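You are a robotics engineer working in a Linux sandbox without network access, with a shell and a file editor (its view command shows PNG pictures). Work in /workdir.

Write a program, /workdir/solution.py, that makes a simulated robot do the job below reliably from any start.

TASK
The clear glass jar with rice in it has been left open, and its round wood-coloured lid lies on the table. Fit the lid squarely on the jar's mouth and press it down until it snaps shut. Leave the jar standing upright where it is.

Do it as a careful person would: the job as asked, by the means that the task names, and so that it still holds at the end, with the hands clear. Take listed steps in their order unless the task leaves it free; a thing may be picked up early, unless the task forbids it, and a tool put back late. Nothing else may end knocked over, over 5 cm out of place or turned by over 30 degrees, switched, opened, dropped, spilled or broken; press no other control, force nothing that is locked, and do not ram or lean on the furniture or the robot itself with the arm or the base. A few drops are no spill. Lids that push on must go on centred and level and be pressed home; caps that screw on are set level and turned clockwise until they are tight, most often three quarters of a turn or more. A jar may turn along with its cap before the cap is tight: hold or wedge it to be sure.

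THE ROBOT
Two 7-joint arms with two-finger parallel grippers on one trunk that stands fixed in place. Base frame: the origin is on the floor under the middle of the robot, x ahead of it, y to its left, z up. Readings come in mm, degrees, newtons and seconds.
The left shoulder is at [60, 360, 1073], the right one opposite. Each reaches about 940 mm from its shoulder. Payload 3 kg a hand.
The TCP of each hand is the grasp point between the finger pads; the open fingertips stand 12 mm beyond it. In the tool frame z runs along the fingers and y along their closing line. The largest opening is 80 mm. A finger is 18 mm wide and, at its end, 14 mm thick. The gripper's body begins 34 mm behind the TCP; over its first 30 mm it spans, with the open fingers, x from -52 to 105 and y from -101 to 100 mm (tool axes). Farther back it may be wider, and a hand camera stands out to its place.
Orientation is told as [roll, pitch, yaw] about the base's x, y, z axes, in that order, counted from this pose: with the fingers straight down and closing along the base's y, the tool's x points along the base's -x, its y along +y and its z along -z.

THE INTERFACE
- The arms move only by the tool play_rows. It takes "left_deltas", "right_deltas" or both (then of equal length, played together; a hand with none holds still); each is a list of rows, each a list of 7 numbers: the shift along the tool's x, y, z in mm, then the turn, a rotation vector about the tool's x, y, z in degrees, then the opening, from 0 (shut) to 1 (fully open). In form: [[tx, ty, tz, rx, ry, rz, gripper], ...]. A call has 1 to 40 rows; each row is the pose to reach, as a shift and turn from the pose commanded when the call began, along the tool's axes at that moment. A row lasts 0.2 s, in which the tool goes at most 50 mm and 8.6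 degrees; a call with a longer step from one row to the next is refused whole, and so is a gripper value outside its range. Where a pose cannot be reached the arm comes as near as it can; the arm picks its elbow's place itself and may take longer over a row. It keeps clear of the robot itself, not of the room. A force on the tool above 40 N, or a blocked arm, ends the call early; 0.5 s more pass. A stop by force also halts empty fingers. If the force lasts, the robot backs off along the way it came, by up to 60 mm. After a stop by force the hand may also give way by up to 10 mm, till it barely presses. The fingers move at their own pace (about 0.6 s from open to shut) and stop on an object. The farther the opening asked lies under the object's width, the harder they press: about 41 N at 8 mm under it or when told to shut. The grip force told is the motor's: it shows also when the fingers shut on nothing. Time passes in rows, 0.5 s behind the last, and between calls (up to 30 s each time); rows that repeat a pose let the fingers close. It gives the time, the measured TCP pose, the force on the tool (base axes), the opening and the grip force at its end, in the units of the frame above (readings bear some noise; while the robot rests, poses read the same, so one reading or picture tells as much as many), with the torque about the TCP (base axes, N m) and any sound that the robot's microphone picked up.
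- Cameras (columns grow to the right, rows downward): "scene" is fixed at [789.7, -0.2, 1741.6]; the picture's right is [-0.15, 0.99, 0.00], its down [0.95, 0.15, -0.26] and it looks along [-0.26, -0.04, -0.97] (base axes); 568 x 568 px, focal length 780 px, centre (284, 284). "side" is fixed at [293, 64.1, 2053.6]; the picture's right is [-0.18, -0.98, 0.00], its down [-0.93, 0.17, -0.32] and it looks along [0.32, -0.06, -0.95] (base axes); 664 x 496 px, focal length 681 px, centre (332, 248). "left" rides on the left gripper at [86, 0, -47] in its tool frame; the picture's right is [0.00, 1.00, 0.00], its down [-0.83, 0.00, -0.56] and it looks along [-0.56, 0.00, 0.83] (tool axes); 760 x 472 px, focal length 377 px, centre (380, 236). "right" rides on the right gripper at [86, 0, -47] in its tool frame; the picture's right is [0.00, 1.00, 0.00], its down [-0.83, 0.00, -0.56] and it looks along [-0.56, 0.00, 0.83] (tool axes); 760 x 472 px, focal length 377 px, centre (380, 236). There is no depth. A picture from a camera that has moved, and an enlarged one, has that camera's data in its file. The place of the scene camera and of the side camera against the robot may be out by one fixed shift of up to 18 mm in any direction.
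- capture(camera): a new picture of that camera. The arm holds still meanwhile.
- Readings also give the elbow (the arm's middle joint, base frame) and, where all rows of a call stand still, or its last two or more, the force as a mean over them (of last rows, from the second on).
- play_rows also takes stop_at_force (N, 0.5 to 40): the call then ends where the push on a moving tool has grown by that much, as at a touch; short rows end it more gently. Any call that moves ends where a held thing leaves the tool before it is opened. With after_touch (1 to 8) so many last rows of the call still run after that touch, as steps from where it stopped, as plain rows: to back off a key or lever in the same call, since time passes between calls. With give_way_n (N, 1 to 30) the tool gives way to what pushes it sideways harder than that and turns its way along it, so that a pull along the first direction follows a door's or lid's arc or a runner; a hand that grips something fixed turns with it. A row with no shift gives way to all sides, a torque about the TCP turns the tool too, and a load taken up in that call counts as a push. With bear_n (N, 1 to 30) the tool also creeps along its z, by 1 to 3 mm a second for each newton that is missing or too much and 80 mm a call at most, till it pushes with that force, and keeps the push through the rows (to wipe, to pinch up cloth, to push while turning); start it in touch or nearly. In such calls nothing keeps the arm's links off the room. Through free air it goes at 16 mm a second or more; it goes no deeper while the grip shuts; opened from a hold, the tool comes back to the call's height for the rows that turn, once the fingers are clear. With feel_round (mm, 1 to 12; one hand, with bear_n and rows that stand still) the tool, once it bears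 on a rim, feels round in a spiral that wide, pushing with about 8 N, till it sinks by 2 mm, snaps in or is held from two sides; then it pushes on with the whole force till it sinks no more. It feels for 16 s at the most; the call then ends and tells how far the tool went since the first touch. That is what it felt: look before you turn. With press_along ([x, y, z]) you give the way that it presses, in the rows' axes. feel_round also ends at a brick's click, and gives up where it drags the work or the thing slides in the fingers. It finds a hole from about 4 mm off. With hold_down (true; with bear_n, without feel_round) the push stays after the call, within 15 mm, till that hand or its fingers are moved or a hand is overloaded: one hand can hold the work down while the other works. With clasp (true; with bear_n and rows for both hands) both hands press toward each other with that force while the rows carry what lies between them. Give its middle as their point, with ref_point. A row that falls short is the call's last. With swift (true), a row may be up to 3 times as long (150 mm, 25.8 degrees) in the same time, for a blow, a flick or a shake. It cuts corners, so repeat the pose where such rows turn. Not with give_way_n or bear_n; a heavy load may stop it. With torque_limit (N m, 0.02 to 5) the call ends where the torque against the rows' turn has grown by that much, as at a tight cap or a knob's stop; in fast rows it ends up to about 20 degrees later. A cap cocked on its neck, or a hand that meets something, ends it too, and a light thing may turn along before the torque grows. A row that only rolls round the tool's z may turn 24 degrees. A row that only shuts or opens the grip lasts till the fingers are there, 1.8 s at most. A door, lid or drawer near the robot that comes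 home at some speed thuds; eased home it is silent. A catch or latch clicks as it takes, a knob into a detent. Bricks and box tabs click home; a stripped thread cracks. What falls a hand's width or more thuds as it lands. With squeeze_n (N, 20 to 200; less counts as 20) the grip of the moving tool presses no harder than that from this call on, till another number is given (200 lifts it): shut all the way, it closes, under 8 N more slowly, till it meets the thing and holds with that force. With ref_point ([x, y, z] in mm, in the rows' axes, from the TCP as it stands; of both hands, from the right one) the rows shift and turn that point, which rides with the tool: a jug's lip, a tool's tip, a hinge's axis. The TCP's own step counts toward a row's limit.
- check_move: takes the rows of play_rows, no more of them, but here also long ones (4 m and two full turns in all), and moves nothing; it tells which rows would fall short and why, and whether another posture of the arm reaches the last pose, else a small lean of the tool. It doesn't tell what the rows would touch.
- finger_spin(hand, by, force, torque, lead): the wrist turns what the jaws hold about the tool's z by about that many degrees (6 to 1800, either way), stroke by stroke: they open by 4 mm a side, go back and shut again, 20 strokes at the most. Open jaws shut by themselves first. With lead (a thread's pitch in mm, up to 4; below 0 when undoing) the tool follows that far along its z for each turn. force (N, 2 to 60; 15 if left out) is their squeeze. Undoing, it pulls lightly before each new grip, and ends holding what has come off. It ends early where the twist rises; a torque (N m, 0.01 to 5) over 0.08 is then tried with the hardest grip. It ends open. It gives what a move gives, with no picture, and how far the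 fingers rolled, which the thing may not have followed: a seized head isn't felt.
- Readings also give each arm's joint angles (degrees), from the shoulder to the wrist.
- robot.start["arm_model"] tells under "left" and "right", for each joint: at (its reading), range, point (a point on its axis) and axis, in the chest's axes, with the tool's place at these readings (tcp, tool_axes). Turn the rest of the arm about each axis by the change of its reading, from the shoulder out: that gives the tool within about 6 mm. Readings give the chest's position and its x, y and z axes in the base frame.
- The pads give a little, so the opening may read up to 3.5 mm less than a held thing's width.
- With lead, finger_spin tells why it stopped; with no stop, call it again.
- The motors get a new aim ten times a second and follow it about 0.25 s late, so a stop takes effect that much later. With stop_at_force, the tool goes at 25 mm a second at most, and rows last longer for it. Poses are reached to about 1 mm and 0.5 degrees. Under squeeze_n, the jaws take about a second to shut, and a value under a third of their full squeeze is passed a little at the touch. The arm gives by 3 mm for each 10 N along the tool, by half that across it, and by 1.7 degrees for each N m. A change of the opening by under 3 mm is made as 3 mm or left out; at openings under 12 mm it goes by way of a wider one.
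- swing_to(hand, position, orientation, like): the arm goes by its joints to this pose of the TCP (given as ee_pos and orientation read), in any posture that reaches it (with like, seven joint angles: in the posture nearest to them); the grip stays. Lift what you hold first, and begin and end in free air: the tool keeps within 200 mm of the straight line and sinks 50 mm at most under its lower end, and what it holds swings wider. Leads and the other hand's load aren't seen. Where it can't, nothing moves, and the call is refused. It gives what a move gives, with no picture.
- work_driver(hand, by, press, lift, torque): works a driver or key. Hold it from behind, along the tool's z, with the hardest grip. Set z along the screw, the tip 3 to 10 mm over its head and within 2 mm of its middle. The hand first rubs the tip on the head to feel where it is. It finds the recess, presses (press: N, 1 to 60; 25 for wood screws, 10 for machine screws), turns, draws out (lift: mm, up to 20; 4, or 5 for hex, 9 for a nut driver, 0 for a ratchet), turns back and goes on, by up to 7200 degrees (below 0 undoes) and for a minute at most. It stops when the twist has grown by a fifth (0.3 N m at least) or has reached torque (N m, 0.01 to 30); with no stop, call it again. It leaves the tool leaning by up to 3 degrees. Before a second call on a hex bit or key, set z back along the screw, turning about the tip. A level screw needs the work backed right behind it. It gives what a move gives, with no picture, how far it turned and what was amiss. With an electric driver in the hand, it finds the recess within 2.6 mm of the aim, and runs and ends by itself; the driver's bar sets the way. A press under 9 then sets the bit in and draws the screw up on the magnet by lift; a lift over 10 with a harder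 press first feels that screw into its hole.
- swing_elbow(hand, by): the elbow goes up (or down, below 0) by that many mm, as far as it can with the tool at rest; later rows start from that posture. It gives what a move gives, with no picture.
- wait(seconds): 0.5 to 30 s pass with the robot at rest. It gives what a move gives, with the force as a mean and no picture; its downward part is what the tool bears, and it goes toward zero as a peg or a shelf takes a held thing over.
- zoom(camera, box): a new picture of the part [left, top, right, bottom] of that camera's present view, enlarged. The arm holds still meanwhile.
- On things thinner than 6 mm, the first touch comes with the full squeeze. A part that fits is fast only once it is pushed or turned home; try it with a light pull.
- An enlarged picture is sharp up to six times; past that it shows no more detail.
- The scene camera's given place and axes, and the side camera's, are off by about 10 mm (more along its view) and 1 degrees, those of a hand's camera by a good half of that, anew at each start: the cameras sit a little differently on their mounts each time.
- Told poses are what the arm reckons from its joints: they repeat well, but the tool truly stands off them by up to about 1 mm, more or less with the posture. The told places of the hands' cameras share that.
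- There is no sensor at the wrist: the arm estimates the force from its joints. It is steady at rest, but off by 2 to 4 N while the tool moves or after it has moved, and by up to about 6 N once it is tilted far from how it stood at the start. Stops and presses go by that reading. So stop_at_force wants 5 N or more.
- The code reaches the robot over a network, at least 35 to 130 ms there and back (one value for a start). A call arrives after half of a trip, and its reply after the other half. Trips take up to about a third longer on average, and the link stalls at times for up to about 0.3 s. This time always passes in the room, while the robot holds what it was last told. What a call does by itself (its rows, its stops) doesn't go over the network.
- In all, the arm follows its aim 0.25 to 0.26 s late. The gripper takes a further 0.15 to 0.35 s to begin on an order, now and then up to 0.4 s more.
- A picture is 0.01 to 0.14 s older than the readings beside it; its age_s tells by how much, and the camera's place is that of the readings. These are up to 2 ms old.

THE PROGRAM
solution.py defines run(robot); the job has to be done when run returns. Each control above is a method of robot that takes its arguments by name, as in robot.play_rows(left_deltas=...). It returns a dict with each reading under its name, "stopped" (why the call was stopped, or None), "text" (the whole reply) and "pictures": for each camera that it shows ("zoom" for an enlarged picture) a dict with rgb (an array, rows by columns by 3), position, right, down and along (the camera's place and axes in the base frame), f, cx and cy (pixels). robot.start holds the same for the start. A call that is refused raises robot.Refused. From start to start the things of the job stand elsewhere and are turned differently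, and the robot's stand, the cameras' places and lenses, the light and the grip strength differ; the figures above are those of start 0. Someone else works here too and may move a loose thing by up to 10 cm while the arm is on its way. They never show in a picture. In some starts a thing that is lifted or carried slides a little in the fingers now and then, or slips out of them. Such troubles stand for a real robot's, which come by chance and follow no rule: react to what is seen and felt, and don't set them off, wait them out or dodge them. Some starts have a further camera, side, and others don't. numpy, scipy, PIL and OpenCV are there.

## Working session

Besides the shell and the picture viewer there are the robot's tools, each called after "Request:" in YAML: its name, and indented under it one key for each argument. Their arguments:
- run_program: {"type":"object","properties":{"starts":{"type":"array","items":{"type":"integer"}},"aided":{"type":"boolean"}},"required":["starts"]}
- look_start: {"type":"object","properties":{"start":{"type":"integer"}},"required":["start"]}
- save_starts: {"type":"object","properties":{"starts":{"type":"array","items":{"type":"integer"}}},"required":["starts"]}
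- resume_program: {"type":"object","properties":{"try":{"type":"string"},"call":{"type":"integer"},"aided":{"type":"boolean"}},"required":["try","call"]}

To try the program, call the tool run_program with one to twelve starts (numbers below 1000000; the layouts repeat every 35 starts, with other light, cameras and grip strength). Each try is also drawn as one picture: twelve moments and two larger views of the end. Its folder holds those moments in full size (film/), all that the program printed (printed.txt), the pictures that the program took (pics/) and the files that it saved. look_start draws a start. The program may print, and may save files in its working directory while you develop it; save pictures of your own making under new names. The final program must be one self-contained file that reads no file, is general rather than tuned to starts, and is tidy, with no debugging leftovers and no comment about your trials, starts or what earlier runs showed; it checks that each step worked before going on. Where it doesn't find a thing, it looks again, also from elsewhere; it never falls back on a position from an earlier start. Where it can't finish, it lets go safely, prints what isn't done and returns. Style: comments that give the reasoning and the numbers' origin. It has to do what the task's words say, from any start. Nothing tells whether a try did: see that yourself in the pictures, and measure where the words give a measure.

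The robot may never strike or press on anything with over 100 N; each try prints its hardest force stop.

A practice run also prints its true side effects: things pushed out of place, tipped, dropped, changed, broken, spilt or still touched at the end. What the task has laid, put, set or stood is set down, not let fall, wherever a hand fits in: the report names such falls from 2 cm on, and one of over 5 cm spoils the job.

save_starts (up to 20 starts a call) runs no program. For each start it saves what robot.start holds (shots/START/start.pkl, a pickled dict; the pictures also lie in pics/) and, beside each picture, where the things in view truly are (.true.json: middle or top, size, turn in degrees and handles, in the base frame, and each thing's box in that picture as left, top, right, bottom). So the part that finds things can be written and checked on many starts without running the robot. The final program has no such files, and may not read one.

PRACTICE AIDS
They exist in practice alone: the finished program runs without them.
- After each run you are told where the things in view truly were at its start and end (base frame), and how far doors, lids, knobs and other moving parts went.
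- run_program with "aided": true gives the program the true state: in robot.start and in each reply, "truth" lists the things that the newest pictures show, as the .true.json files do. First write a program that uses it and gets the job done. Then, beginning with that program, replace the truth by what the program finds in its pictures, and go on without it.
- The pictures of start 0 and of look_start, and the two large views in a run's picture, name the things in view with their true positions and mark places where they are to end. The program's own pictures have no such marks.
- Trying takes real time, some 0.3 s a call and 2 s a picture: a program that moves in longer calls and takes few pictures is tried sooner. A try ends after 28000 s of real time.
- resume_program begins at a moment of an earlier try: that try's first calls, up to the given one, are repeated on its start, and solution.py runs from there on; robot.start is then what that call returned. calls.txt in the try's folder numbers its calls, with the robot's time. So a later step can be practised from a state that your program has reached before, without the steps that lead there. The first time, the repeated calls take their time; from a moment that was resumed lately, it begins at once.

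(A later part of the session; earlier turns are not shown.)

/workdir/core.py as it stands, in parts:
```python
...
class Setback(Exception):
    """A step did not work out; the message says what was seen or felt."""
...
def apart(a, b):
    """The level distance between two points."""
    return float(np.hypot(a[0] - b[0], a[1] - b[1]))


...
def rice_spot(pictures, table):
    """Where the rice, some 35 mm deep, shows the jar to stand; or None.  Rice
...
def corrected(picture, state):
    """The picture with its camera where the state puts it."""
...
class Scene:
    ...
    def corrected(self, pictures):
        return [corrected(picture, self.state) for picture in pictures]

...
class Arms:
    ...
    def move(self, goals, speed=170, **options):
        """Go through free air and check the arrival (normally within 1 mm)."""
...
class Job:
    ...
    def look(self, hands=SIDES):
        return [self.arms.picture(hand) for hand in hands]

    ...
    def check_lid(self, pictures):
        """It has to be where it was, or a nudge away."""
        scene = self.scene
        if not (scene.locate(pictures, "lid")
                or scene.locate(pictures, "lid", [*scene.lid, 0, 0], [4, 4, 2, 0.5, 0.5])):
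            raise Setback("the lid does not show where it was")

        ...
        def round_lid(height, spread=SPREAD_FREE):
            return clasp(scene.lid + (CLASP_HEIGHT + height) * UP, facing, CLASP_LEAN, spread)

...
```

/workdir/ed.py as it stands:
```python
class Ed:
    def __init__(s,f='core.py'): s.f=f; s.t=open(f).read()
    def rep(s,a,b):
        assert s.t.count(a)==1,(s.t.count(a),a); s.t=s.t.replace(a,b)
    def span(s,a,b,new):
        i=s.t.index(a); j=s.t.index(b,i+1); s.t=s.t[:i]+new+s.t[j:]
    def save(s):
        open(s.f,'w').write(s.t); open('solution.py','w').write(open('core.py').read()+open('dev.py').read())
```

```bash
cd /workdir && cat > e1.py <<'E'
from ed import Ed
e = Ed()
e.span('''        surveyed = scene.jar
''', '''        arms.move(round_lid(190))''', '''        self.check_jar(pictures)
''')
e.rep('''        self.check_lid(self.look([hand]))
        arms.gaps[hand] = 40.0
''', '''        pictures = self.look([hand])
        self.check_lid(pictures)
        self.check_jar(pictures)
        arms.gaps[hand] = 40.0      # two contacts well apart keep the lid from turning
''')
e.rep('''    # ---- getting the lid
''', '''    def check_jar(self, pictures):
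        """If it has been moved it may stand in the hands' way.  From low down the
        rice places it only to some 30 mm, so after two alarms the survey counts."""
        spot = rice_spot(self.scene.corrected(pictures), self.scene.table)
        if spot is not None and apart(spot, self.scene.jar) > 35 and self.jar_alarms < 2:
            self.jar_alarms += 1
            raise Setback("the jar seems to have been moved")

    # ---- getting the lid
''')
e.rep('''        self.clasping = False
        self.taken_from''', '''        self.clasping = False
        self.jar_alarms = 0
        self.taken_from''')
e.save()
E
python e1.py; awk 'length>100{print FILENAME": "FNR": "length}' core.py; python -m pyflakes core.py 2>&1 | head; sed -n '/^class Scene/,/^# -.* moving/p' core.py | sed -n '38,115p'; sed -n '/^class Job/,$p' core.py
```

```text
python3.13: No module named pyflakes
        self.covariance[PARTS[name], PARTS[name]] += np.diag(np.square(errors))

    def locate(self, pictures, thing, guess=None, errors=None):
        """Whether all the pictures show the thing near a new guess, or else where
        it is believed to be.  If so they refine the state; if not, nothing changes."""
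        before = self.state.copy(), self.covariance.copy()
        if guess is not None:
            self.assume(thing, guess, errors)
        for hand in SIDES:
            self.assume(hand + " pose", 0, POSE_ERROR)
            self.assume(hand + " swell", 0, [0.7 if thing == "lid" else 0.2])
        # The search is random and may take one face of the glass for the other, which
        # costs a quarter of the outline; then it is repeated and the best fit is kept.
        belief, fits = (self.state, self.covariance), []
        enough = 0.85 if thing == "jar" else self.least_share
        try:
            while len(fits) < 5 and all(fit[0] <= enough for fit in fits):
                self.state, self.covariance = belief
                fits.append((*self.fit(pictures, thing), self.state, self.covariance))
        except OutOfSight:
            fits.append((0, 0, *before))
        share, surprise, self.state, self.covariance = max(fits, key=lambda fit: fit[0])
        # A true match has most of its outline on edges (bare background gives under
        # a fifth) and lies within seven standard deviations of what was believed.
        if share > self.least_share and surprise < 7:
            return True
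        # Glare that hides part of an outline won't go away, so a near miss lowers the demand.
        if share > 0.45:
            self.least_share = max(self.least_share - 0.04, 0.45)
        self.state, self.covariance = before
        return False

    def fit(self, pictures, thing):
        """Fit the state to the outlines by least squares that discount outliers.
        Tells the share that matched in the worst picture, and by how many
        standard deviations the state moved."""
        belief, prior, noise = self.state, np.linalg.inv(self.covariance), 0.7
        sightings = [Sighting(picture, thing, belief, self.table) for picture in pictures]
        guesses = [sighting.search(belief, self.covariance, self.random) for sighting in sightings]
        # The jar's two faces lie 3 mm apart and must not be mixed up.
        for stage, width in enumerate((3, 3, 1.5, 1, noise) if thing == "lid" else [noise] * 3):
            if stage >= 2:      # perspective being steep, it takes two steps to reach the guesses
                guesses = [self.state] * len(sightings)
            matches = [sighting.match(guess, width, self.state)
                       for sighting, guess in zip(sightings, guesses)]
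            found, misses, wanted, jacobian = map(np.concatenate, zip(*matches))
            for tolerance in width * np.array([1.5, 1, 0.7, 0.6, 0.6]):
                weights = found / (noise * (1 + (misses / tolerance) ** 2)) ** 2
                information = prior + jacobian.T @ (weights[:, None] * jacobian)
                step = np.linalg.solve(
                    information, prior @ (belief - self.state) + jacobian.T @ (weights * wanted))
                misses = wanted - jacobian @ step
            self.state = self.state + step
        self.covariance = np.linalg.inv(information)
        share = min(np.mean(found & (abs(wanted - jacobian @ step) < noise))
                    for found, _, wanted, jacobian in matches)
        return share, np.sqrt((self.state - belief) @ prior @ (self.state - belief))


# ---------------------------------------------------------------- moving
class Job:
    """The steps of the job, each with its check."""

    def __init__(self, robot):
        self.robot, self.arms, self.scene = robot, Arms(robot), Scene()
        self.clasping = False
        self.jar_alarms = 0
        self.taken_from = None                  # the hold in which the lid left the table
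        self.room = lambda point: np.inf        # see room_on_table; no limit until it is mapped

    @property
    def hold(self):
        return hold_of(self.arms.aims)

    def attempt(self):
        """Look afresh with empty hands and go on from there; True once the jar is shut."""
        self.withdraw()
        pictures = self.survey()
        if not self.scene.lid_is_up:
            if self.slide_if_needed(pictures):
                return False
            self.pick_up()
            self.put_on_jar()
        for _ in range(3):
            if self.lies_square() and self.press():
                return True
            self.take_off_jar()
            self.put_on_jar()
        raise Setback("the lid keeps lying askew on the jar")

    # ---- looking

    def look(self, hands=SIDES):
        return [self.arms.picture(hand) for hand in hands]

    def find_jar(self, pictures):
        """Place the jar by its rice, to about 12 mm; the glass shows well only from close by."""
        spot = rice_spot(self.scene.corrected(pictures), self.scene.table)
        if spot is not None:
            self.scene.assume("jar", spot[:2], [12, 12])
        return spot is not None

    def find_lid(self, pictures):
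        """Look for the lid on the table, and then at the height of the jar's mouth."""
        scene, views = self.scene, self.scene.corrected(pictures)
        return any(scene.locate(some, "lid", [*spot, 0, 0], errors)
                   for height, errors in ((0, [10, 10, 8, 0.5, 0.5]), (SEAT, [8, 8, 3, 5, 5]))
                   for spot in lid_spots(views, scene.table + height)
                   for some in (pictures, pictures[:1], pictures[1:]))

    def go_to_lookout(self, x, y, z, toe_in):
        self.arms.gaps = dict.fromkeys(SIDES, CLASP_GAP)
        self.arms.move({hand: hand_pose(np.array([x, side * y, z]), -side * toe_in, 5)
                        for hand, side in SIDES.items()})

    def survey(self):
        """Find jar and lid afresh; gives the pictures that were taken."""
        if not self.scene.lid_is_up:
            # A wrong calibration may have caused a setback; picking up renews it anyway.
            for hand in SIDES:
                self.scene.assume(hand + " mount", 0, MOUNT_ERROR)
        jar_found, lid_found, taken = False, False, []
        for lookout in LOOKOUTS:
            self.go_to_lookout(*lookout)
            pictures = self.look()
            taken += pictures
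            jar_found = jar_found or self.find_jar(pictures)
            lid_found = lid_found or self.find_lid(pictures)
            if jar_found and lid_found:
                return taken
        raise Setback("the lid was not found" if jar_found else "the jar was not found")

    def check_lid(self, pictures):
        """It has to be where it was, or a nudge away."""
        scene = self.scene
        if not (scene.locate(pictures, "lid")
                or scene.locate(pictures, "lid", [*scene.lid, 0, 0], [4, 4, 2, 0.5, 0.5])):
            raise Setback("the lid does not show where it was")

    def check_jar(self, pictures):
        """If it has been moved it may stand in the hands' way.  From low down the
        rice places it only to some 30 mm, so after two alarms the survey counts."""
        spot = rice_spot(self.scene.corrected(pictures), self.scene.table)
        if spot is not None and apart(spot, self.scene.jar) > 35 and self.jar_alarms < 2:
            self.jar_alarms += 1
            raise Setback("the jar seems to have been moved")

    # ---- getting the lid

    def slide_if_needed(self, pictures):
        """Where two hands can't get at the lid, slide it with two fingertips
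        on its top: they grip it better than the table does.  True if it did."""
        lid, jar, arms = self.scene.lid, self.scene.jar, self.arms
        self.room = room = room_on_table(self.scene.corrected(pictures), lid, jar)
        within_reach = plan_pick(lid, jar, margin=3) is not None
        if within_reach and room(lid) > LID_RADIUS + 18:        # a finger's width all round
            return False
        # A slide ends some 5 mm off, so aim for more than is needed; in need, take any place.
        demands = [(12, 30), (7, 23)] + ([] if within_reach else [(10, 10), (6, 0)])
        plan = plan_slide(lid, jar, room, demands)
        if plan is None:
            if within_reach:
                return False
            raise Setback("the lid lies where the hands can't get at it")
        shift, hand, azimuth, lean = plan
        on_top = {hand: hand_pose(lid + LID_HEIGHT * UP, azimuth, lean, LOWEST_EDGE)}
        # The camera looks past the fingertips, so they have to point at the lid.
        fingers = on_top[hand][1][:, 2]
        arms.move(shifted(on_top, 190 * fingers / fingers[2]))
        pictures = self.look([hand])
        self.check_lid(pictures)
        self.check_jar(pictures)
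        arms.gaps[hand] = 40.0      # two contacts well apart keep the lid from turning
        arms.move(shifted(on_top, self.scene.lid - lid + 190 * UP))
        arms.move(shifted(on_top, self.scene.lid - lid + 15 * UP), stop_at_force=10)
        arms.touch(hand, 35)
        if not arms.glide(shifted({hand: arms.aims[hand]}, shift - UP), 25, stop_at_force=20):
            raise Setback("the hand was stopped while it slid the lid")
        return True

    def pick_up(self):
        """Come down on the lid in stages, checking that all is still in place."""
        scene, arms = self.scene, self.arms
        facing = plan_pick(scene.lid, scene.jar)

        def round_lid(height, spread=SPREAD_FREE):
            return clasp(scene.lid + (CLASP_HEIGHT + height) * UP, facing, CLASP_LEAN, spread)

        # The hands turn to face each other well apart and above the jar's rim.
        arms.move(round_lid(190, spread=100))
        pictures = self.look()
        self.check_lid(pictures)
        self.check_jar(pictures)
        arms.move(round_lid(190))
        for height in (100, 35):
            arms.move(round_lid(height), stop_at_force=10)
            self.check_lid(self.look())

        # The pictures leave the height open by some 5 mm, too much for a 13 mm rim.
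        arms.move({"right": round_lid(30, spread=0)["right"]}, 80)
        scene.table = arms.touch("right", 25) - LID_HEIGHT
        scene.assume("lid", [*at_height(scene.lid, scene.table), 0, 0], [3, 3, 0.3, 0.1, 0.1])
        arms.move(shifted({"right": arms.aims["right"]}, 10 * UP), 50)
        arms.move(round_lid(25), 80)
        arms.move(round_lid(0), stop_at_force=8)

        # Two looks calibrate the cameras for close work: at the lid lying level
        # at the height just felt, and at the lid where the fingertips hold it.
        for hand in SIDES:
            scene.loosen(hand + " mount", [2, 2, 2, 0.1, 0.1, 0.1])
        self.check_lid(self.look())
        self.grip(round_lid(0, SPREAD_TIGHT))
        self.taken_from = self.hold
        self.see_held_lid(self.look())

    def grip(self, poses, speed=15):
        """Close the four fingertips in on the rim.  The squeeze bends one arm
        up and the other down, which would tilt the lid; that is trimmed out."""
        arms, self.clasping = self.arms, True
        arms.insist(poses, speed)
        trim = (arms.lag("right")[2] - arms.lag("left")[2]) / 2
        arms.insist({hand: (tcp + SIDES[hand] * trim * UP, axes)
                     for hand, (tcp, axes) in poses.items()}, speed)
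        if self.felt_lid() is None:
            raise Setback("the lid is not felt between the fingertips")

    def squeezes(self):
        """Whether the lid keeps the hands from their aims: by over 10 mm in all
        if it sits well, by less if it has tilted."""
        return self.clasping and sum(self.arms.lag(hand) @ inward(axes)
                                     for hand, (_, axes) in self.arms.aims.items()) < -3

    def felt_lid(self):
        """The lid's place and tilt by the four fingertips, or None unless they lie on
        a circle of its size: with nothing between them theirs would be 4 mm smaller."""
        if not self.clasping:
            return None
        tips = np.array([
            tcp + axes @ (LEADING_EDGE + [0, side * self.arms.reading[hand + "_finger_gap"] / 2, 0])
            for hand, (tcp, axes) in self.arms.poses().items() for side in (-1, 1)])
        middle = tips.mean(0)
        level, height = (tips - middle)[:, :2], (tips - middle)[:, 2]
        centre = np.linalg.lstsq(2 * level, np.sum(level ** 2, 1), rcond=None)[0]
        if abs(np.linalg.norm(level - centre, axis=1).mean() - CONTACT_RADIUS) > 1.5:
            return None
        slope = np.linalg.lstsq(level, height, rcond=None)[0]
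        tilt = np.degrees([slope[1], -slope[0], 0])
        origin = middle + [*centre, slope @ centre] - CLASP_HEIGHT * turn(tilt)[:, 2]
        return np.r_[origin, tilt[:2]]

    # ---- carrying it and setting it in

    def carry(self, centre, facing, lean, trim=0.0, **options):
        """Move the clasp as a whole, by some 9 mm and 2 degrees a row, easing
        in and out so as not to jerk the lid."""
        if spare_reach(clasp(centre, facing, lean, SPREAD_TIGHT)) < 0:
            raise Setback("the lid would have to go beyond the arms' reach")
        for _ in range(4):
            start = self.hold
            change = np.r_[centre, facing, lean, trim] - start
            rows = 2 + int(max(np.linalg.norm(change[:3]) / 9, *abs(change[3:]) / 2))
            parts = np.arange(1, rows + 1) / rows
            holds = start + np.outer(parts - 0.1 * np.sin(2 * np.pi * parts), change)
            path = [clasp(hold[:3], hold[3], hold[4], SPREAD_TIGHT, hold[5]) for hold in holds]
            if not self.arms.play(path, **options):
                self.catch()
            elif not self.squeezes():
                raise Setback("the lid has left the fingertips")
            else:
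                return
        raise Setback("the lid keeps slipping")

    def lift_to(self, height):
        self.carry(at_height(self.hold, height), *self.hold[3:])

    def catch(self):
        """A stop leaves the arms slack, so squeeze again at once and see how the lid
        sits.  Its side ends 6.5 mm above the contacts: after a slide of 4 mm it
        had better be taken anew, unless it is over the mouth already."""
        slipped, hold, scene = self.arms.lost_touch(), self.hold, self.scene
        self.grip(clasp(hold[:3], hold[3], hold[4], SPREAD_TIGHT), 60)
        if not slipped:
            raise Setback("a hand was stopped while carrying the lid")
        self.see_held_lid(self.look())
        print("The grip slipped and was renewed.")
        if self.felt_lid()[2] - scene.lid[2] > 4 and apart(scene.lid, scene.jar) > 10:
            raise Setback("the lid has slid too far to be carried on")

    def see_held_lid(self, pictures):
        """It may have slid or tilted between the fingertips, so the pictures decide."""
        felt = self.felt_lid()
        if felt is None or not self.scene.locate(pictures, "lid", felt, [0.6, 0.6, 3, 4, 4]):
            raise Setback("the lid does not show between the fingertips")

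    def put_on_jar(self):
        """Bring the held lid to the jar and set it in, following the jar if it is moved."""
        for _ in range(3):
            if self.bring_to_jar() and self.set_in():
                return
            print("The jar does not show where it was; looking for it.")
            self.seek_jar()
        raise Setback("the jar does not show under the lid")

    def bring_to_jar(self):
        """Stop 60 mm short of the jar or past it, whichever keeps the lid over
        the table: straight above it the two cameras face each other and would
        leave the jar's place between them open.  True if the jar shows."""
        scene = self.scene
        above = scene.jar + (JAR_HEIGHT + 55) * UP
        if self.hold[2] < above[2]:
            self.lift_to(above[2])
        short, past = (above + way * heading(plan_hold(above)[0]) for way in (-60, 60))
        stop = past if self.room(short) < LID_RADIUS and plan_hold(past)[1] <= 45 else short
        facing, lean = plan_hold(stop)
        # The cameras hang 2 mm lower for each further degree of lean, and pass over the jar.
        self.carry(stop + 2 * max(lean - 40, 0) * UP, facing, lean)
        pictures = self.look()
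        self.see_held_lid(pictures)
        return scene.locate(pictures, "jar", scene.jar[:2], [12, 12])

    def seek_jar(self):
        """Look for the jar with the lid in hand.  The cameras then look
        sideways, so do it from high up on one side and then on the other."""
        height, was = self.scene.table + 280, self.scene.jar
        self.lift_to(height)
        for y in sorted((-150, 150), key=lambda y: -abs(y - was[1])):
            centre = np.array([min(was[0], 700), y, height])
            self.carry(centre, *plan_hold(centre))
            if self.find_jar(self.look()):
                return

    def steer_lid(self, goal):
        """Move both hands as one body so that the lid, as last seen, comes
        level at `goal`.  False if it slipped on the way."""
        lid, arms = self.scene.lid, self.arms
        done = arms.glide(shifted(tilted(arms.aims, lid, -self.scene.lid_tilt), goal - lid), 15)
        if not done:
            self.catch()
        return done

    def set_in(self):
        """Centre and level the lid over the mouth, lower it onto its seat and
        let go.  False, with the lid still held, if the jar is not there."""
        scene = self.scene
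        over = scene.jar + (JAR_HEIGHT + 18 + CLASP_HEIGHT) * UP
        self.carry(over, *plan_hold(over))
        self.arms.snapped = False
        # The seal has 1 mm of play in the mouth; the plug's edge leads it in from 2 mm.
        for play in (1, 1, 1, 1.3, 1.6, 2, 2):
            pictures = self.look()
            self.see_held_lid(pictures)
            if not scene.locate(pictures, "jar"):
                return False
            if apart(scene.lid, scene.jar) > play or np.linalg.norm(scene.lid_tilt) > 1.5 * play:
                self.steer_lid(scene.jar + (JAR_HEIGHT + 6) * UP)
            elif self.steer_lid(scene.jar + SEAT * UP) or self.arms.snapped:
                break
        else:
            raise Setback("the lid could not be centred over the mouth")
        # A lid that has snapped in already must not be lifted again: the jar would come along.
        if not self.arms.snapped:
            pictures = self.look()
            self.see_held_lid(pictures)
            if not scene.locate(pictures, "jar", scene.lid[:2], [2, 2]):
                return False
        self.let_go()
        return True

    def let_go(self):
        """Relax the arms where they stand, so that they drag nothing, then part them."""
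        standing, self.clasping = self.arms.poses(), False
        self.arms.glide(standing, 10)
        self.arms.insist({hand: (tcp - 14 * inward(axes), axes)
                          for hand, (tcp, axes) in standing.items()}, 20)

    def look_at_mouth(self):
        """Find the lid on the jar from close by on both sides; hands that are
        elsewhere come down there from above."""
        scene, arms = self.scene, self.arms
        centre = at_height(scene.lid, scene.table + SEAT + CLASP_HEIGHT + 10)
        beside = clasp(centre, *plan_hold(centre), 70)
        if any(np.linalg.norm(arms.aims[hand][0] - beside[hand][0]) > 60 for hand in SIDES):
            self.withdraw()
            arms.gaps = dict.fromkeys(SIDES, CLASP_GAP)
            arms.move(clasp(centre + 70 * UP, *plan_hold(centre), 100))
        arms.move(beside, 80)
        pictures = self.look()
        if not any(scene.locate(pictures, "lid", [*scene.lid, 0, 0], errors)
                   for errors in ([4, 4, 3, 4, 4], [7, 7, 4, 9, 9])):
            raise Setback("the lid does not show on the jar")

    def lies_square(self):
        """With one edge of its plug up on the rim, the lid would be at least
        4 mm high and 5 degrees off level, and it could not have snapped."""
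        self.look_at_mouth()
        scene = self.scene
        return self.arms.snapped or (scene.lid[2] < scene.table + SEAT + 2.5
                                     and np.linalg.norm(scene.lid_tilt) < 2.5)

    def take_off_jar(self):
        """Clasp the lid as it lies on the jar, lift it off and level it."""
        print("The lid lies askew on the jar; taking it up again.")
        self.look_at_mouth()
        scene, arms = self.scene, self.arms
        centre = scene.lid + CLASP_HEIGHT * UP
        wide, tight = (tilted(clasp(centre, *plan_hold(centre), spread), scene.lid, scene.lid_tilt)
                       for spread in (60, SPREAD_TIGHT))
        arms.move(wide, 40)
        self.grip(tight)
        if not arms.glide(shifted(arms.aims, 25 * UP), 15):
            self.catch()
        self.see_held_lid(self.look())
        self.steer_lid(scene.lid)

    # ---- pressing it home

    def press(self):
        """Press the lid's middle with shut fingers while the other hand watches.
        False, without pressing, if the first touch finds the lid off its seat."""
        scene, arms = self.scene, self.arms
        top = scene.lid + LID_HEIGHT * UP
        how = plan_fingertips([top])
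        if how is None:
            raise Setback("the lid on the jar is out of reach")
        hand, azimuth, lean = how
        watcher, = set(SIDES) - {hand}
        arms.move(clasp(top + 40 * UP, *plan_hold(top), 110))
        view = -60 * SIDES[watcher]
        arms.move({watcher: hand_pose(top + 25 * UP - 160 * heading(view), view, 40)})
        arms.gaps[hand] = 0.0
        arms.move({hand: hand_pose(top + 40 * UP, azimuth, lean, LOWEST_EDGE)})
        arms.move({hand: hand_pose(top + 10 * UP, azimuth, lean, LOWEST_EDGE)}, 50)
        self.check_lid(self.look([watcher]))
        unloaded = arms.force(hand)
        felt = arms.touch(hand, 18) - LID_HEIGHT
        if not arms.snapped and felt > scene.table + SEAT + 4:
            return False

        # Each 3 mm add about 5 N.  A push fit takes up to 24 N, and the robot stops
        # at 40.  The bending arm also pushes sideways, which could tip the jar;
        # yielding by 0.2 mm/N, about the arm's own give, takes that out.
        for _ in range(10):
            push = arms.force(hand) - unloaded
            if push[2] > (20 if arms.snapped else 30):
                break
            step = np.r_[0.2 * push[:2], -3]
            if not arms.glide(shifted({hand: arms.aims[hand]}, step), 10):
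                break
        arms.glide({hand: arms.poses()[hand]}, 20)
        arms.move(shifted({hand: arms.aims[hand]}, 60 * UP), 80)
        if not arms.snapped:
            raise Setback("no snap was heard")
        if (not scene.locate(self.look([watcher]), "lid", [*scene.lid, 0, 0], [2, 2, 2, 2, 2])
                or scene.lid[2] > felt + 1.5 or np.linalg.norm(scene.lid_tilt) > 2.5):
            raise Setback("the lid does not show level and home after the snap")
        return True

    # ---- leaving

    def put_back(self):
        """Set the held lid down where it was taken from, going over the jar's top."""
        place, posture = self.taken_from[:3], self.taken_from[3:]
        if apart(self.hold, place) > 15:
            height = self.scene.table + 260
            self.lift_to(height)
            self.carry(at_height(place, height), *posture)
        # A lid that has slid or tilted meets the table early, which ends the last stretch.
        # 15 N is beyond what the squeeze and the reading's error vary by.
        last = min(self.hold[2] - place[2], 30) * UP
        self.carry(place + last, *posture, stop_at_force=15)
        self.arms.glide(shifted(self.arms.aims, -last), 15, stop_at_force=15)

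    def withdraw(self):
        """Free the hands, and lift them straight up until all of them is over the jar's top."""
        if self.squeezes() and self.taken_from is not None and not self.arms.snapped:
            self.put_back()
        if self.clasping:
            self.let_go()
        clear = self.scene.table + 280
        low = {hand: (at_height(tcp, clear), axes)
               for hand, (tcp, axes) in self.arms.aims.items() if tcp[2] < clear}
        if low:
            self.arms.move(low, 120)

    def leave(self):
        """End with empty hands well away."""
        self.withdraw()
        self.go_to_lookout(*LOOKOUTS[0])
        return True


def persevere(robot, step, times):
    """Repeat a step until it tells that it is done, so many times at most."""
    for _ in range(times):
        try:
            if step():
                return True
        except (Setback, robot.Refused) as setback:
            print(f"Setback: {setback}.")
    return False


def run(robot):
    job = Job(robot)
    shut = persevere(robot, job.attempt, 12)
    if not persevere(robot, job.leave, 3):
        print("Not done: the hands could not be drawn back.")
    print("The lid has snapped shut on the jar." if shut else "Not done: the jar is not shut.")
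```

```bash
cd /workdir && wc -l core.py && sed -n 1,420p core.py
```

```text
1157 core.py
"""Fit the wooden lid on the glass rice jar and press it down until it snaps.

The lid is 100 mm across and a gripper opens 80 mm, so both hands lift it
between their four fingertips.  The hand cameras find lid and jar by their
outlines; the held lid, whose place the fingertips tell, calibrates them.
Every step is checked.  After a setback the robot looks afresh and goes on
from the state that it finds.

Lengths are in mm, angles in degrees, forces in N, all in the base frame.
"""
import itertools

import cv2
import numpy as np
from scipy import ndimage
from scipy.spatial.transform import Rotation

UP = np.array([0.0, 0.0, 1.0])
SIDES = {"left": 1, "right": -1}
SHOULDERS = {hand: np.array([60.0, 360.0 * side, 1073.0]) for hand, side in SIDES.items()}

# The two things' outer sizes, and details scaled to them from close-up pictures.
# The lid is a disc with a rounded top edge on a plug that carries a grey seal;
# its heights count from the plug's underside.
LID_RADIUS, LID_HEIGHT, LID_FILLET = 50.0, 25.0, 2.0
PLUG_RADIUS, PLUG_HEIGHT = 45.5, 10.0
SEAL_RADIUS, SEAL_BOTTOM, SEAL_TOP = 46.0, 3.0, 7.0
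JAR_RADIUS, JAR_WALL, JAR_HEIGHT = 50.0, 3.0, 164.0
SEAT = 155.6            # the plug's underside over the table while the lid rests loose in the mouth
BENCH_HEIGHT = 800.0    # a usual bench: only a first guess, refined by stereo and then by touch

# Edges of a fingertip (18 mm wide, 12 mm beyond the TCP) in tool axes.  On a
# hand that leans, the first leads and the second is the lowest.
LEADING_EDGE = np.array([-9.0, 0.0, 12.0])
LOWEST_EDGE = np.array([9.0, 0.0, 12.0])

# The two-handed clasp.  A hand's "spread" is the distance from the lid's axis
# to the line through its two fingertips; they touch at sqrt(49^2 - 38^2) = 31.
CLASP_GAP = 76.0        # nearly wide open, so the four contacts lie about evenly round the rim
CLASP_HEIGHT = 16.5     # middle of the disc's straight side
CLASP_LEAN = 30.0       # leaning less, the hands' bodies meet; more, the cameras meet the table
CLASP_ANGLE = 80.0      # each hand points this far off straight ahead: short of 90 for reach
SPREAD_FREE = 44.0
SPREAD_TIGHT = 24.0     # 7 mm past the touch; the arms give 0.6 mm/N, so about 12 N
CONTACT_RADIUS = 48.9   # the lid's radius as the fingertips read it, their edges being rounded

FULL_STRETCH = 719.0    # shoulder to wrist with the elbow straight, from the arm's model


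class Setback(Exception):
    """A step did not work out; the message says what was seen or felt."""


# ---------------------------------------------------------------- geometry

def heading(azimuth):
    angle = np.radians(azimuth)
    return np.array([np.cos(angle), np.sin(angle), 0.0])


def turn(rotvec):
    return Rotation.from_rotvec(rotvec, degrees=True).as_matrix()


def turn_between(axes, goal):
    """The rotation vector, in the given axes, that takes them to the goal."""
    return Rotation.from_matrix(axes.T @ goal).as_rotvec(degrees=True)


def at_height(point, z):
    return np.array([point[0], point[1], z])


def apart(a, b):
    """The level distance between two points."""
    return float(np.hypot(a[0] - b[0], a[1] - b[1]))


def hand_pose(point, azimuth, lean, edge=np.zeros(3)):
    """(TCP, axes) of a hand that has `edge` at `point`, its fingers pointing
    `lean` off straight down toward `azimuth`, its camera trailing."""
    sin, cos = np.sin(np.radians(lean)), np.cos(np.radians(lean))
    axes = np.column_stack([-cos * heading(azimuth) - sin * UP, heading(azimuth + 90),
                            sin * heading(azimuth) - cos * UP])
    return point - axes @ edge, axes


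def clasp(centre, facing, lean, spread, trim=0.0):
    """Both hands' poses round `centre`.  The pair as a whole faces azimuth
    `facing`; `trim` raises the left hand and lowers the right one."""
    poses = {}
    for hand, side in SIDES.items():
        azimuth = facing - side * CLASP_ANGLE
        point = centre - spread * heading(azimuth) + side * trim * UP
        poses[hand] = hand_pose(point, azimuth, lean, LEADING_EDGE)
    return poses


def inward(axes):
    """The level direction in which a leaning hand points."""
    return np.cross(axes[:, 1], UP)


def hold_of(poses):
    """[x, y, z, facing, lean, trim] of the tight clasp that is nearest to the poses."""
    holds = {}
    for hand, (tcp, axes) in poses.items():
        azimuth = np.degrees(np.arctan2(inward(axes)[1], inward(axes)[0]))
        holds[hand] = np.r_[tcp + axes @ LEADING_EDGE + SPREAD_TIGHT * inward(axes),
                            azimuth + SIDES[hand] * CLASP_ANGLE, np.degrees(np.arccos(-axes[2, 2]))]
    return np.r_[holds["left"] + holds["right"], holds["left"][2] - holds["right"][2]] / 2


def shifted(poses, shift):
    return {hand: (tcp + shift, axes) for hand, (tcp, axes) in poses.items()}


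def tilted(poses, pivot, rotvec):
    return {hand: (pivot + turn(rotvec) @ (tcp - pivot), turn(rotvec) @ axes)
            for hand, (tcp, axes) in poses.items()}


# ---------------------------------------------------------------- planning

# Balls (x, y, z, radius in tool axes) that enclose fingers, body, camera and flange.
HAND_BALLS = np.array([
    [0, 47, 0, 16], [0, -47, 0, 16], [0, 75, -60, 36], [0, -75, -60, 36], [0, 75, -90, 36],
    [0, -75, -90, 36], [0, 25, -70, 40], [0, -25, -70, 40], [-38, 0, -62, 28], [93, 0, -63, 25],
    [0, 0, -125, 55], [0, 0, -170, 60], [0, 0, -210, 60]], float)


def wrist(hand, tcp, axes):
    """By the arm's model the wrist is 207 mm behind the TCP and 88 mm off the
    tool's axis, on the shoulder's side."""
    flange = tcp - 207 * axes[:, 2]
    aside = axes[:, :2] @ axes[:, :2].T @ (SHOULDERS[hand] - flange)
    return flange + 88 * aside / np.linalg.norm(aside)


def spare_reach(poses):
    """How far the more stretched arm is from being straight."""
    return FULL_STRETCH - max(np.linalg.norm(wrist(hand, *pose) - SHOULDERS[hand])
                              for hand, pose in poses.items())


def jar_clearance(poses, jar):
    """The least gap between hands or forearms and the jar that stands at `jar`."""
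    gaps = []
    for hand, (tcp, axes) in poses.items():
        joint = wrist(hand, tcp, axes)
        forearm = joint + np.outer([0, 0.14, 0.28], SHOULDERS[hand] - joint)
        balls = np.vstack([tcp + HAND_BALLS[:, :3] @ axes.T, forearm]) - jar
        beside = np.maximum(np.linalg.norm(balls[:, :2], axis=1) - JAR_RADIUS, 0)
        above = np.maximum(balls[:, 2] - JAR_HEIGHT, 0)
        gaps.append(np.min(np.hypot(beside, above) - np.r_[HAND_BALLS[:, 3], 75, 70, 60]))
    return min(gaps)


def plan_pick(lid, jar, margin=0.0):
    """The best way to face for clasping the lid where it lies, or None.  25 mm
    to the jar cover the error of its place; 29 mm of reach keep the elbow bent."""
    centre, options = lid + CLASP_HEIGHT * UP, []
    for facing in range(-45, 46, 3):
        free, tight = (clasp(centre, facing, CLASP_LEAN, s) for s in (SPREAD_FREE, SPREAD_TIGHT))
        reach = min(spare_reach(free), spare_reach(tight))
        if reach > 29 + margin:
            gap = jar_clearance(free, jar)
            if gap > 25 + margin:
                options.append((min(reach, 80) + min(gap, 60) - 0.3 * abs(facing), facing))
    return max(options)[1] if options else None


def plan_hold(centre):
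    """(facing, lean) for holding the lid at `centre`.  In the air the hands
    may lean further, which adds reach; they do so only as far as needed."""
    def merit(option):
        reach = spare_reach(clasp(centre, *option, SPREAD_TIGHT))
        return min(reach, 60) + 3 * min(reach, 30) - 0.1 * abs(option[0]) - option[1]
    return max(((facing, lean) for facing in range(-45, 46, 3)
                for lean in np.arange(CLASP_LEAN, 66, 5)), key=merit)


def plan_fingertips(points, jar=None):
    """(hand, azimuth, lean) in which one hand can set its fingertips on all
    the points, as upright as may be and clear of `jar`; or None."""
    options = []
    for hand, side in SIDES.items():
        for azimuth in -side * np.arange(-30, 121, 15):
            for lean in range(0, 36, 5):
                poses = [{hand: hand_pose(point, azimuth, lean, LOWEST_EDGE)} for point in points]
                reach = min(map(spare_reach, poses))
                gap = 60 if jar is None else min(jar_clearance(pose, jar) for pose in poses)
                if reach > 10 and gap > 12:
                    merit = min(reach, 50) + min(gap, 60) - 0.5 * lean - 0.1 * abs(azimuth)
                    options.append((merit + 0.01 * reach, hand, azimuth, lean))
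    return max(options)[1:] if options else None


def plan_slide(lid, jar, room, demands):
    """(shift, hand, azimuth, lean) of the shortest slide over bare table to a place
    where the lid can be clasped; or None.  The demands on that place, the strictest
    first, are pairs of a margin for plan_pick and a border of bare table."""
    for (margin, border), distance in itertools.product(demands, range(20, 300, 10)):
        for end in sorted((lid + distance * heading(a) for a in range(0, 360, 10)), key=room)[::-1]:
            if room(end) < LID_RADIUS + border:
                break
            way = np.linspace(lid, end, 10)[1:]
            if (min(map(room, way)) < min(room(lid), LID_RADIUS) - CELL
                    or min(apart(p, jar) for p in way) < min(apart(lid, jar), 2 * JAR_RADIUS + 20)
                    or plan_pick(end, jar, margin) is None):
                continue
            how = plan_fingertips([lid + LID_HEIGHT * UP, end + LID_HEIGHT * UP], jar)
            if how:
                return (end - lid, *how)
    return None


# ---------------------------------------------------------------- finding things roughly

CELL = 3.0      # the plan view covers all that the arms reach, in cells this wide
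PLAN = np.stack(np.meshgrid(np.arange(420, 1020, CELL), np.arange(-570, 570, CELL), [0.0],
                            indexing="ij"), -1)[:, :, 0]


def project(picture, points):
    """Pixel (column, row) of points; NaN behind the camera."""
    rays = points - picture["position"]
    depth = rays @ picture["along"]
    scale = picture["f"] / np.where(depth > 1, depth, np.nan)
    return np.stack([picture["cx"] - 0.5 + scale * (rays @ picture["right"]),
                     picture["cy"] - 0.5 + scale * (rays @ picture["down"])], -1)


def sample(image, pixels):
    """The image's values at a 2-D array of pixels; NaN outside it."""
    pixels = np.nan_to_num(pixels, nan=-9).clip(-9, 9999).astype(np.float32)
    return cv2.remap(image, pixels, None, cv2.INTER_LINEAR, borderValue=(np.nan,) * 3)


def blur(image, sigma):
    return cv2.GaussianBlur(image.astype(np.float32), (0, 0), sigma)


def yellowness(picture):
    """The lid is yellower than the table and its own seal.  As a log ratio,
    steps in this don't depend on brightness or colour cast."""
    red, green, blue = np.moveaxis(blur(picture["rgb"], 1.0) + 6, -1, 0)
    return np.log((red + 2 * green) / (3 * blue))


def darkness(picture):
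    """Each face of the glass dims what lies behind it by a few per cent."""
    return -np.log(blur(picture["rgb"].mean(2), 0.8) + 10)


def graininess(picture, height):
    """Contrast in all directions at the size of a rice grain (the structure
    tensor's lesser eigenvalue); edges and wood grain run only one way."""
    sigma = np.clip(0.6 * picture["f"] / max(picture["position"][2] - height, 150), 0.6, 3)
    light = blur(np.log(picture["rgb"].mean(2) + 15), sigma)
    dx, dy = (cv2.Sobel(light, -1, *order) * sigma / 8 for order in ((1, 0), (0, 1)))
    xx, xy, yy = (blur(product, 3 * sigma) for product in (dx * dx, dx * dy, dy * dy))
    lesser = (xx + yy) / 2 - np.hypot((xx - yy) / 2, xy)
    return np.log(np.sqrt(np.maximum(lesser, 0)) + 0.004)


def best_drum(picture, feature, heights, inner, outer):
    """(score, place) of the upright drum between two heights across whose
    outline the feature falls most, from radius `inner` to `outer`.  The weaker
    half of 24 directions counts, so that edges and corners don't score; the
    weakest 3 may be hidden."""
    plans = [blur(sample(feature, project(picture, PLAN + z * UP)), 0.7) for z in heights]
    plan = np.minimum(*plans)

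    def ring(radius):
        steps = [np.rint(radius / CELL * heading(azimuth)[:2]) for azimuth in range(0, 360, 15)]
        return np.stack([ndimage.shift(plan, step, order=0, cval=np.nan) for step in steps])

    falls = np.sort(np.nan_to_num(np.minimum(ring(inner), ring(inner / 2)) - ring(outer)), 0)
    score = blur(falls[3:12].mean(0), 1.5)
    cell = np.unravel_index(score.argmax(), score.shape)
    return float(score[cell]), PLAN[cell]


def lid_spots(pictures, height):
    """Likely places of a lid at about that height, the likeliest first.  The
    lid scores about 0.2; under a quarter of that is background."""
    heights = height + PLUG_HEIGHT, height + LID_HEIGHT
    spots = [best_drum(picture, yellowness(picture), heights, 40, 60) for picture in pictures]
    return [at_height(place, height) for score, place in sorted(spots, key=lambda spot: -spot[0])
            if score > 0.05]


def rice_spot(pictures, table):
    """Where the rice, some 35 mm deep, shows the jar to stand; or None.  Rice
    scores about 1.3; under a third of that is background."""
    spots = [best_drum(picture, graininess(picture, table), (table + 5, table + 38), 28, 66)
             for picture in pictures]
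    best = max(spots, key=lambda spot: spot[0])[1]
    agreeing = [(place, score ** 2) for score, place in spots
                if score > 0.45 and apart(place, best) < JAR_RADIUS]
    if not agreeing:
        return None
    places, weights = zip(*agreeing)
    return np.average(places, 0, weights)


def room_on_table(pictures, lid, jar):
    """A function that tells how far bare table extends round a point.  The
    wood is redder than floor and mats, by more than 6.5 % in red over green;
    its own colour is taken from round the lid."""
    from_lid = np.linalg.norm(PLAN[..., :2] - lid[:2], axis=-1)
    bare = (from_lid < 55) | (np.linalg.norm(PLAN[..., :2] - jar[:2], axis=-1) < 75)
    for picture in pictures:
        rgb = blur(picture["rgb"], 2) + 1
        red = sample(np.log(rgb[..., 0] / rgb[..., 1]), project(picture, PLAN + jar[2] * UP))
        nearby = red[(from_lid > 60) & (from_lid < 150) & np.isfinite(red)]
        if nearby.size:
            bare |= red > np.percentile(nearby, 60) - 0.065
    extent = CELL * ndimage.distance_transform_edt(ndimage.binary_fill_holes(bare))
    return lambda point: ndimage.map_coordinates(
        extent, ((point - PLAN[0, 0])[:2] / CELL)[:, None], order=0)[0]


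# ---------------------------------------------------------------- fitting outlines

def edge_points(angle, radius, z, outward, upward, upright=False):
    """Points on a round body as [point, normal, tangent].  Along the normal
    the picture's feature falls; the edge runs round the body or up it."""
    angle, radius, z, outward, upward = np.broadcast_arrays(angle, radius, z, outward, upward)
    cos, sin, zero = np.cos(angle), np.sin(angle), np.zeros(len(angle))
    return np.stack([np.c_[radius * cos, radius * sin, z],
                     np.c_[outward * cos, outward * sin, upward],
                     np.c_[zero, zero, zero + 1] if upright else np.c_[-sin, cos, zero]], 1)


def lid_edges(eye):
    """The borders of the lid's wood that show from `eye`, in the lid's frame."""
    distance, toward = np.hypot(*eye[:2]), np.arctan2(eye[1], eye[0])
    angle = toward + np.radians(np.arange(-178, 180, 4.0))
    ahead = distance * np.cos(angle - toward)

    # The rounded top edge.  Seen at under some 20 degrees the varnished top mirrors
    # the room and its far edge is unsure; seen level, the wood ends at the near edge.
    radius, z = LID_RADIUS - LID_FILLET, LID_HEIGHT - LID_FILLET
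    out, up = ahead - radius, eye[2] - z
    outward, upward = abs(up) / np.hypot(out, up), abs(out) / np.hypot(out, up)
    shows = (out < 0) if up > 0.36 * distance else (out > 20) & (up < 0.1 * distance)
    edges = [edge_points(angle, radius + LID_FILLET * outward, z + LID_FILLET * upward,
                         outward, upward)[shows]]
    # From steeply above, the disc's lower edge hides the plug.
    out, up = ahead - LID_RADIUS, eye[2] - PLUG_HEIGHT
    edges.append(edge_points(angle, LID_RADIUS, PLUG_HEIGHT, 1, -1)[(out > 0) & (up > 0.9 * out)])
    # From the side, the seal and the plug's lower edge show.
    out, up = ahead - SEAL_RADIUS, eye[2] - SEAL_BOTTOM
    near = (out > 20) & (abs(up) < 0.8 * out)
    edges.append(edge_points(angle, SEAL_RADIUS, SEAL_TOP, 0, -1)[near & (up < 0.5 * out)])
    edges.append(edge_points(angle, SEAL_RADIUS, SEAL_BOTTOM, 0, 1)[near])
    edges.append(edge_points(angle, PLUG_RADIUS - 0.5, 0, 1, -1)
                 [(out * eye[2] > 0) & (eye[2] < np.maximum(0.8 * out, 0))])
    # The upright sides of the disc and, seen level, of the plug beside the seal.
    sides = [(LID_RADIUS, np.arange(PLUG_HEIGHT + 1.5, LID_HEIGHT - LID_FILLET - 1, 1.5), 0.8),
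             (PLUG_RADIUS, np.array([SEAL_BOTTOM - 1.5, SEAL_TOP + 1.5]), 0.2)]
    edges += [edge_points(toward + side * np.arccos(radius / distance), radius, z, 1, 0, True)
              for radius, z, steepest in sides for side in (-1, 1)
              if distance > max(abs(eye[2]) / steepest, radius)]
    return np.concatenate(edges)


def jar_edges(eye):
    """The outlines of the wall's two faces, between the rice and the lid's seat."""
    distance, toward = max(np.hypot(*eye[:2]), JAR_RADIUS), np.arctan2(eye[1], eye[0])
    return np.concatenate([
        edge_points(toward + side * np.arccos(radius / distance), radius,
                    np.arange(46, SEAT - 3, 4.0), 1, 0, upright=True)
        for side in (-1, 1) for radius in (JAR_RADIUS, JAR_RADIUS - JAR_WALL)])


def finger_mask(picture):
    """The pixels that the camera's own hand hides."""
    tcp, axes, gap = picture["hand"]
    mask = np.zeros(picture["rgb"].shape[:2], np.uint8)
    for side in (-1, 1):
        box = np.array([[x, side * y, z] for x in (-10, 10)
                        for y in (gap / 2 - 1, gap / 2 + 18) for z in (-36, 13)])
        corners = np.rint(project(picture, tcp + box @ axes.T)).astype(np.int32)
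        cv2.fillConvexPoly(mask, cv2.convexHull(corners), 1)
    return mask > 0


# One state vector holds all that is estimated: the lid (place of the plug's
# underside, tilt about x and y), the jar (x, y), and for each hand camera a
# shift and turn that last (mount), a shift and turn that are new with every
# picture (pose), and how far gloss makes an outline seem to lie outward (swell).
PARTS = {"lid": slice(0, 5), "jar": slice(5, 7),
         "left mount": slice(7, 13), "left pose": slice(13, 19), "left swell": slice(19, 20),
         "right mount": slice(20, 26), "right pose": slice(26, 32), "right swell": slice(32, 33)}
MOUNT_ERROR = [4, 4, 6, 0.5, 0.5, 0.5]          # as given for the hand cameras
POSE_ERROR = [0.6, 0.6, 0.6, 0.12, 0.12, 0.12]  # a told pose is up to about 1 mm off
# For each thing: its edges, the feature that shows them, and the least slope
# of that feature per pixel that stands out from a picture's grain.
LOOKS = {"lid": (lid_edges, yellowness, 0.025), "jar": (jar_edges, darkness, 0.008)}


def corrected(picture, state):
    """The picture with its camera where the state puts it."""
    error = state[PARTS[picture["name"] + " mount"]] + state[PARTS[picture["name"] + " pose"]]
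    told = np.column_stack([picture["right"], picture["down"], picture["along"]])
    right, down, along = (told @ turn(error[3:])).T
    return {**picture, "position": picture["position"] + told @ error[:3],
            "right": right, "down": down, "along": along}


class OutOfSight(Exception):
    """Too little of an outline lies in a picture to match it."""


class Sighting:
    """One thing's outline in one picture of a hand camera."""
```

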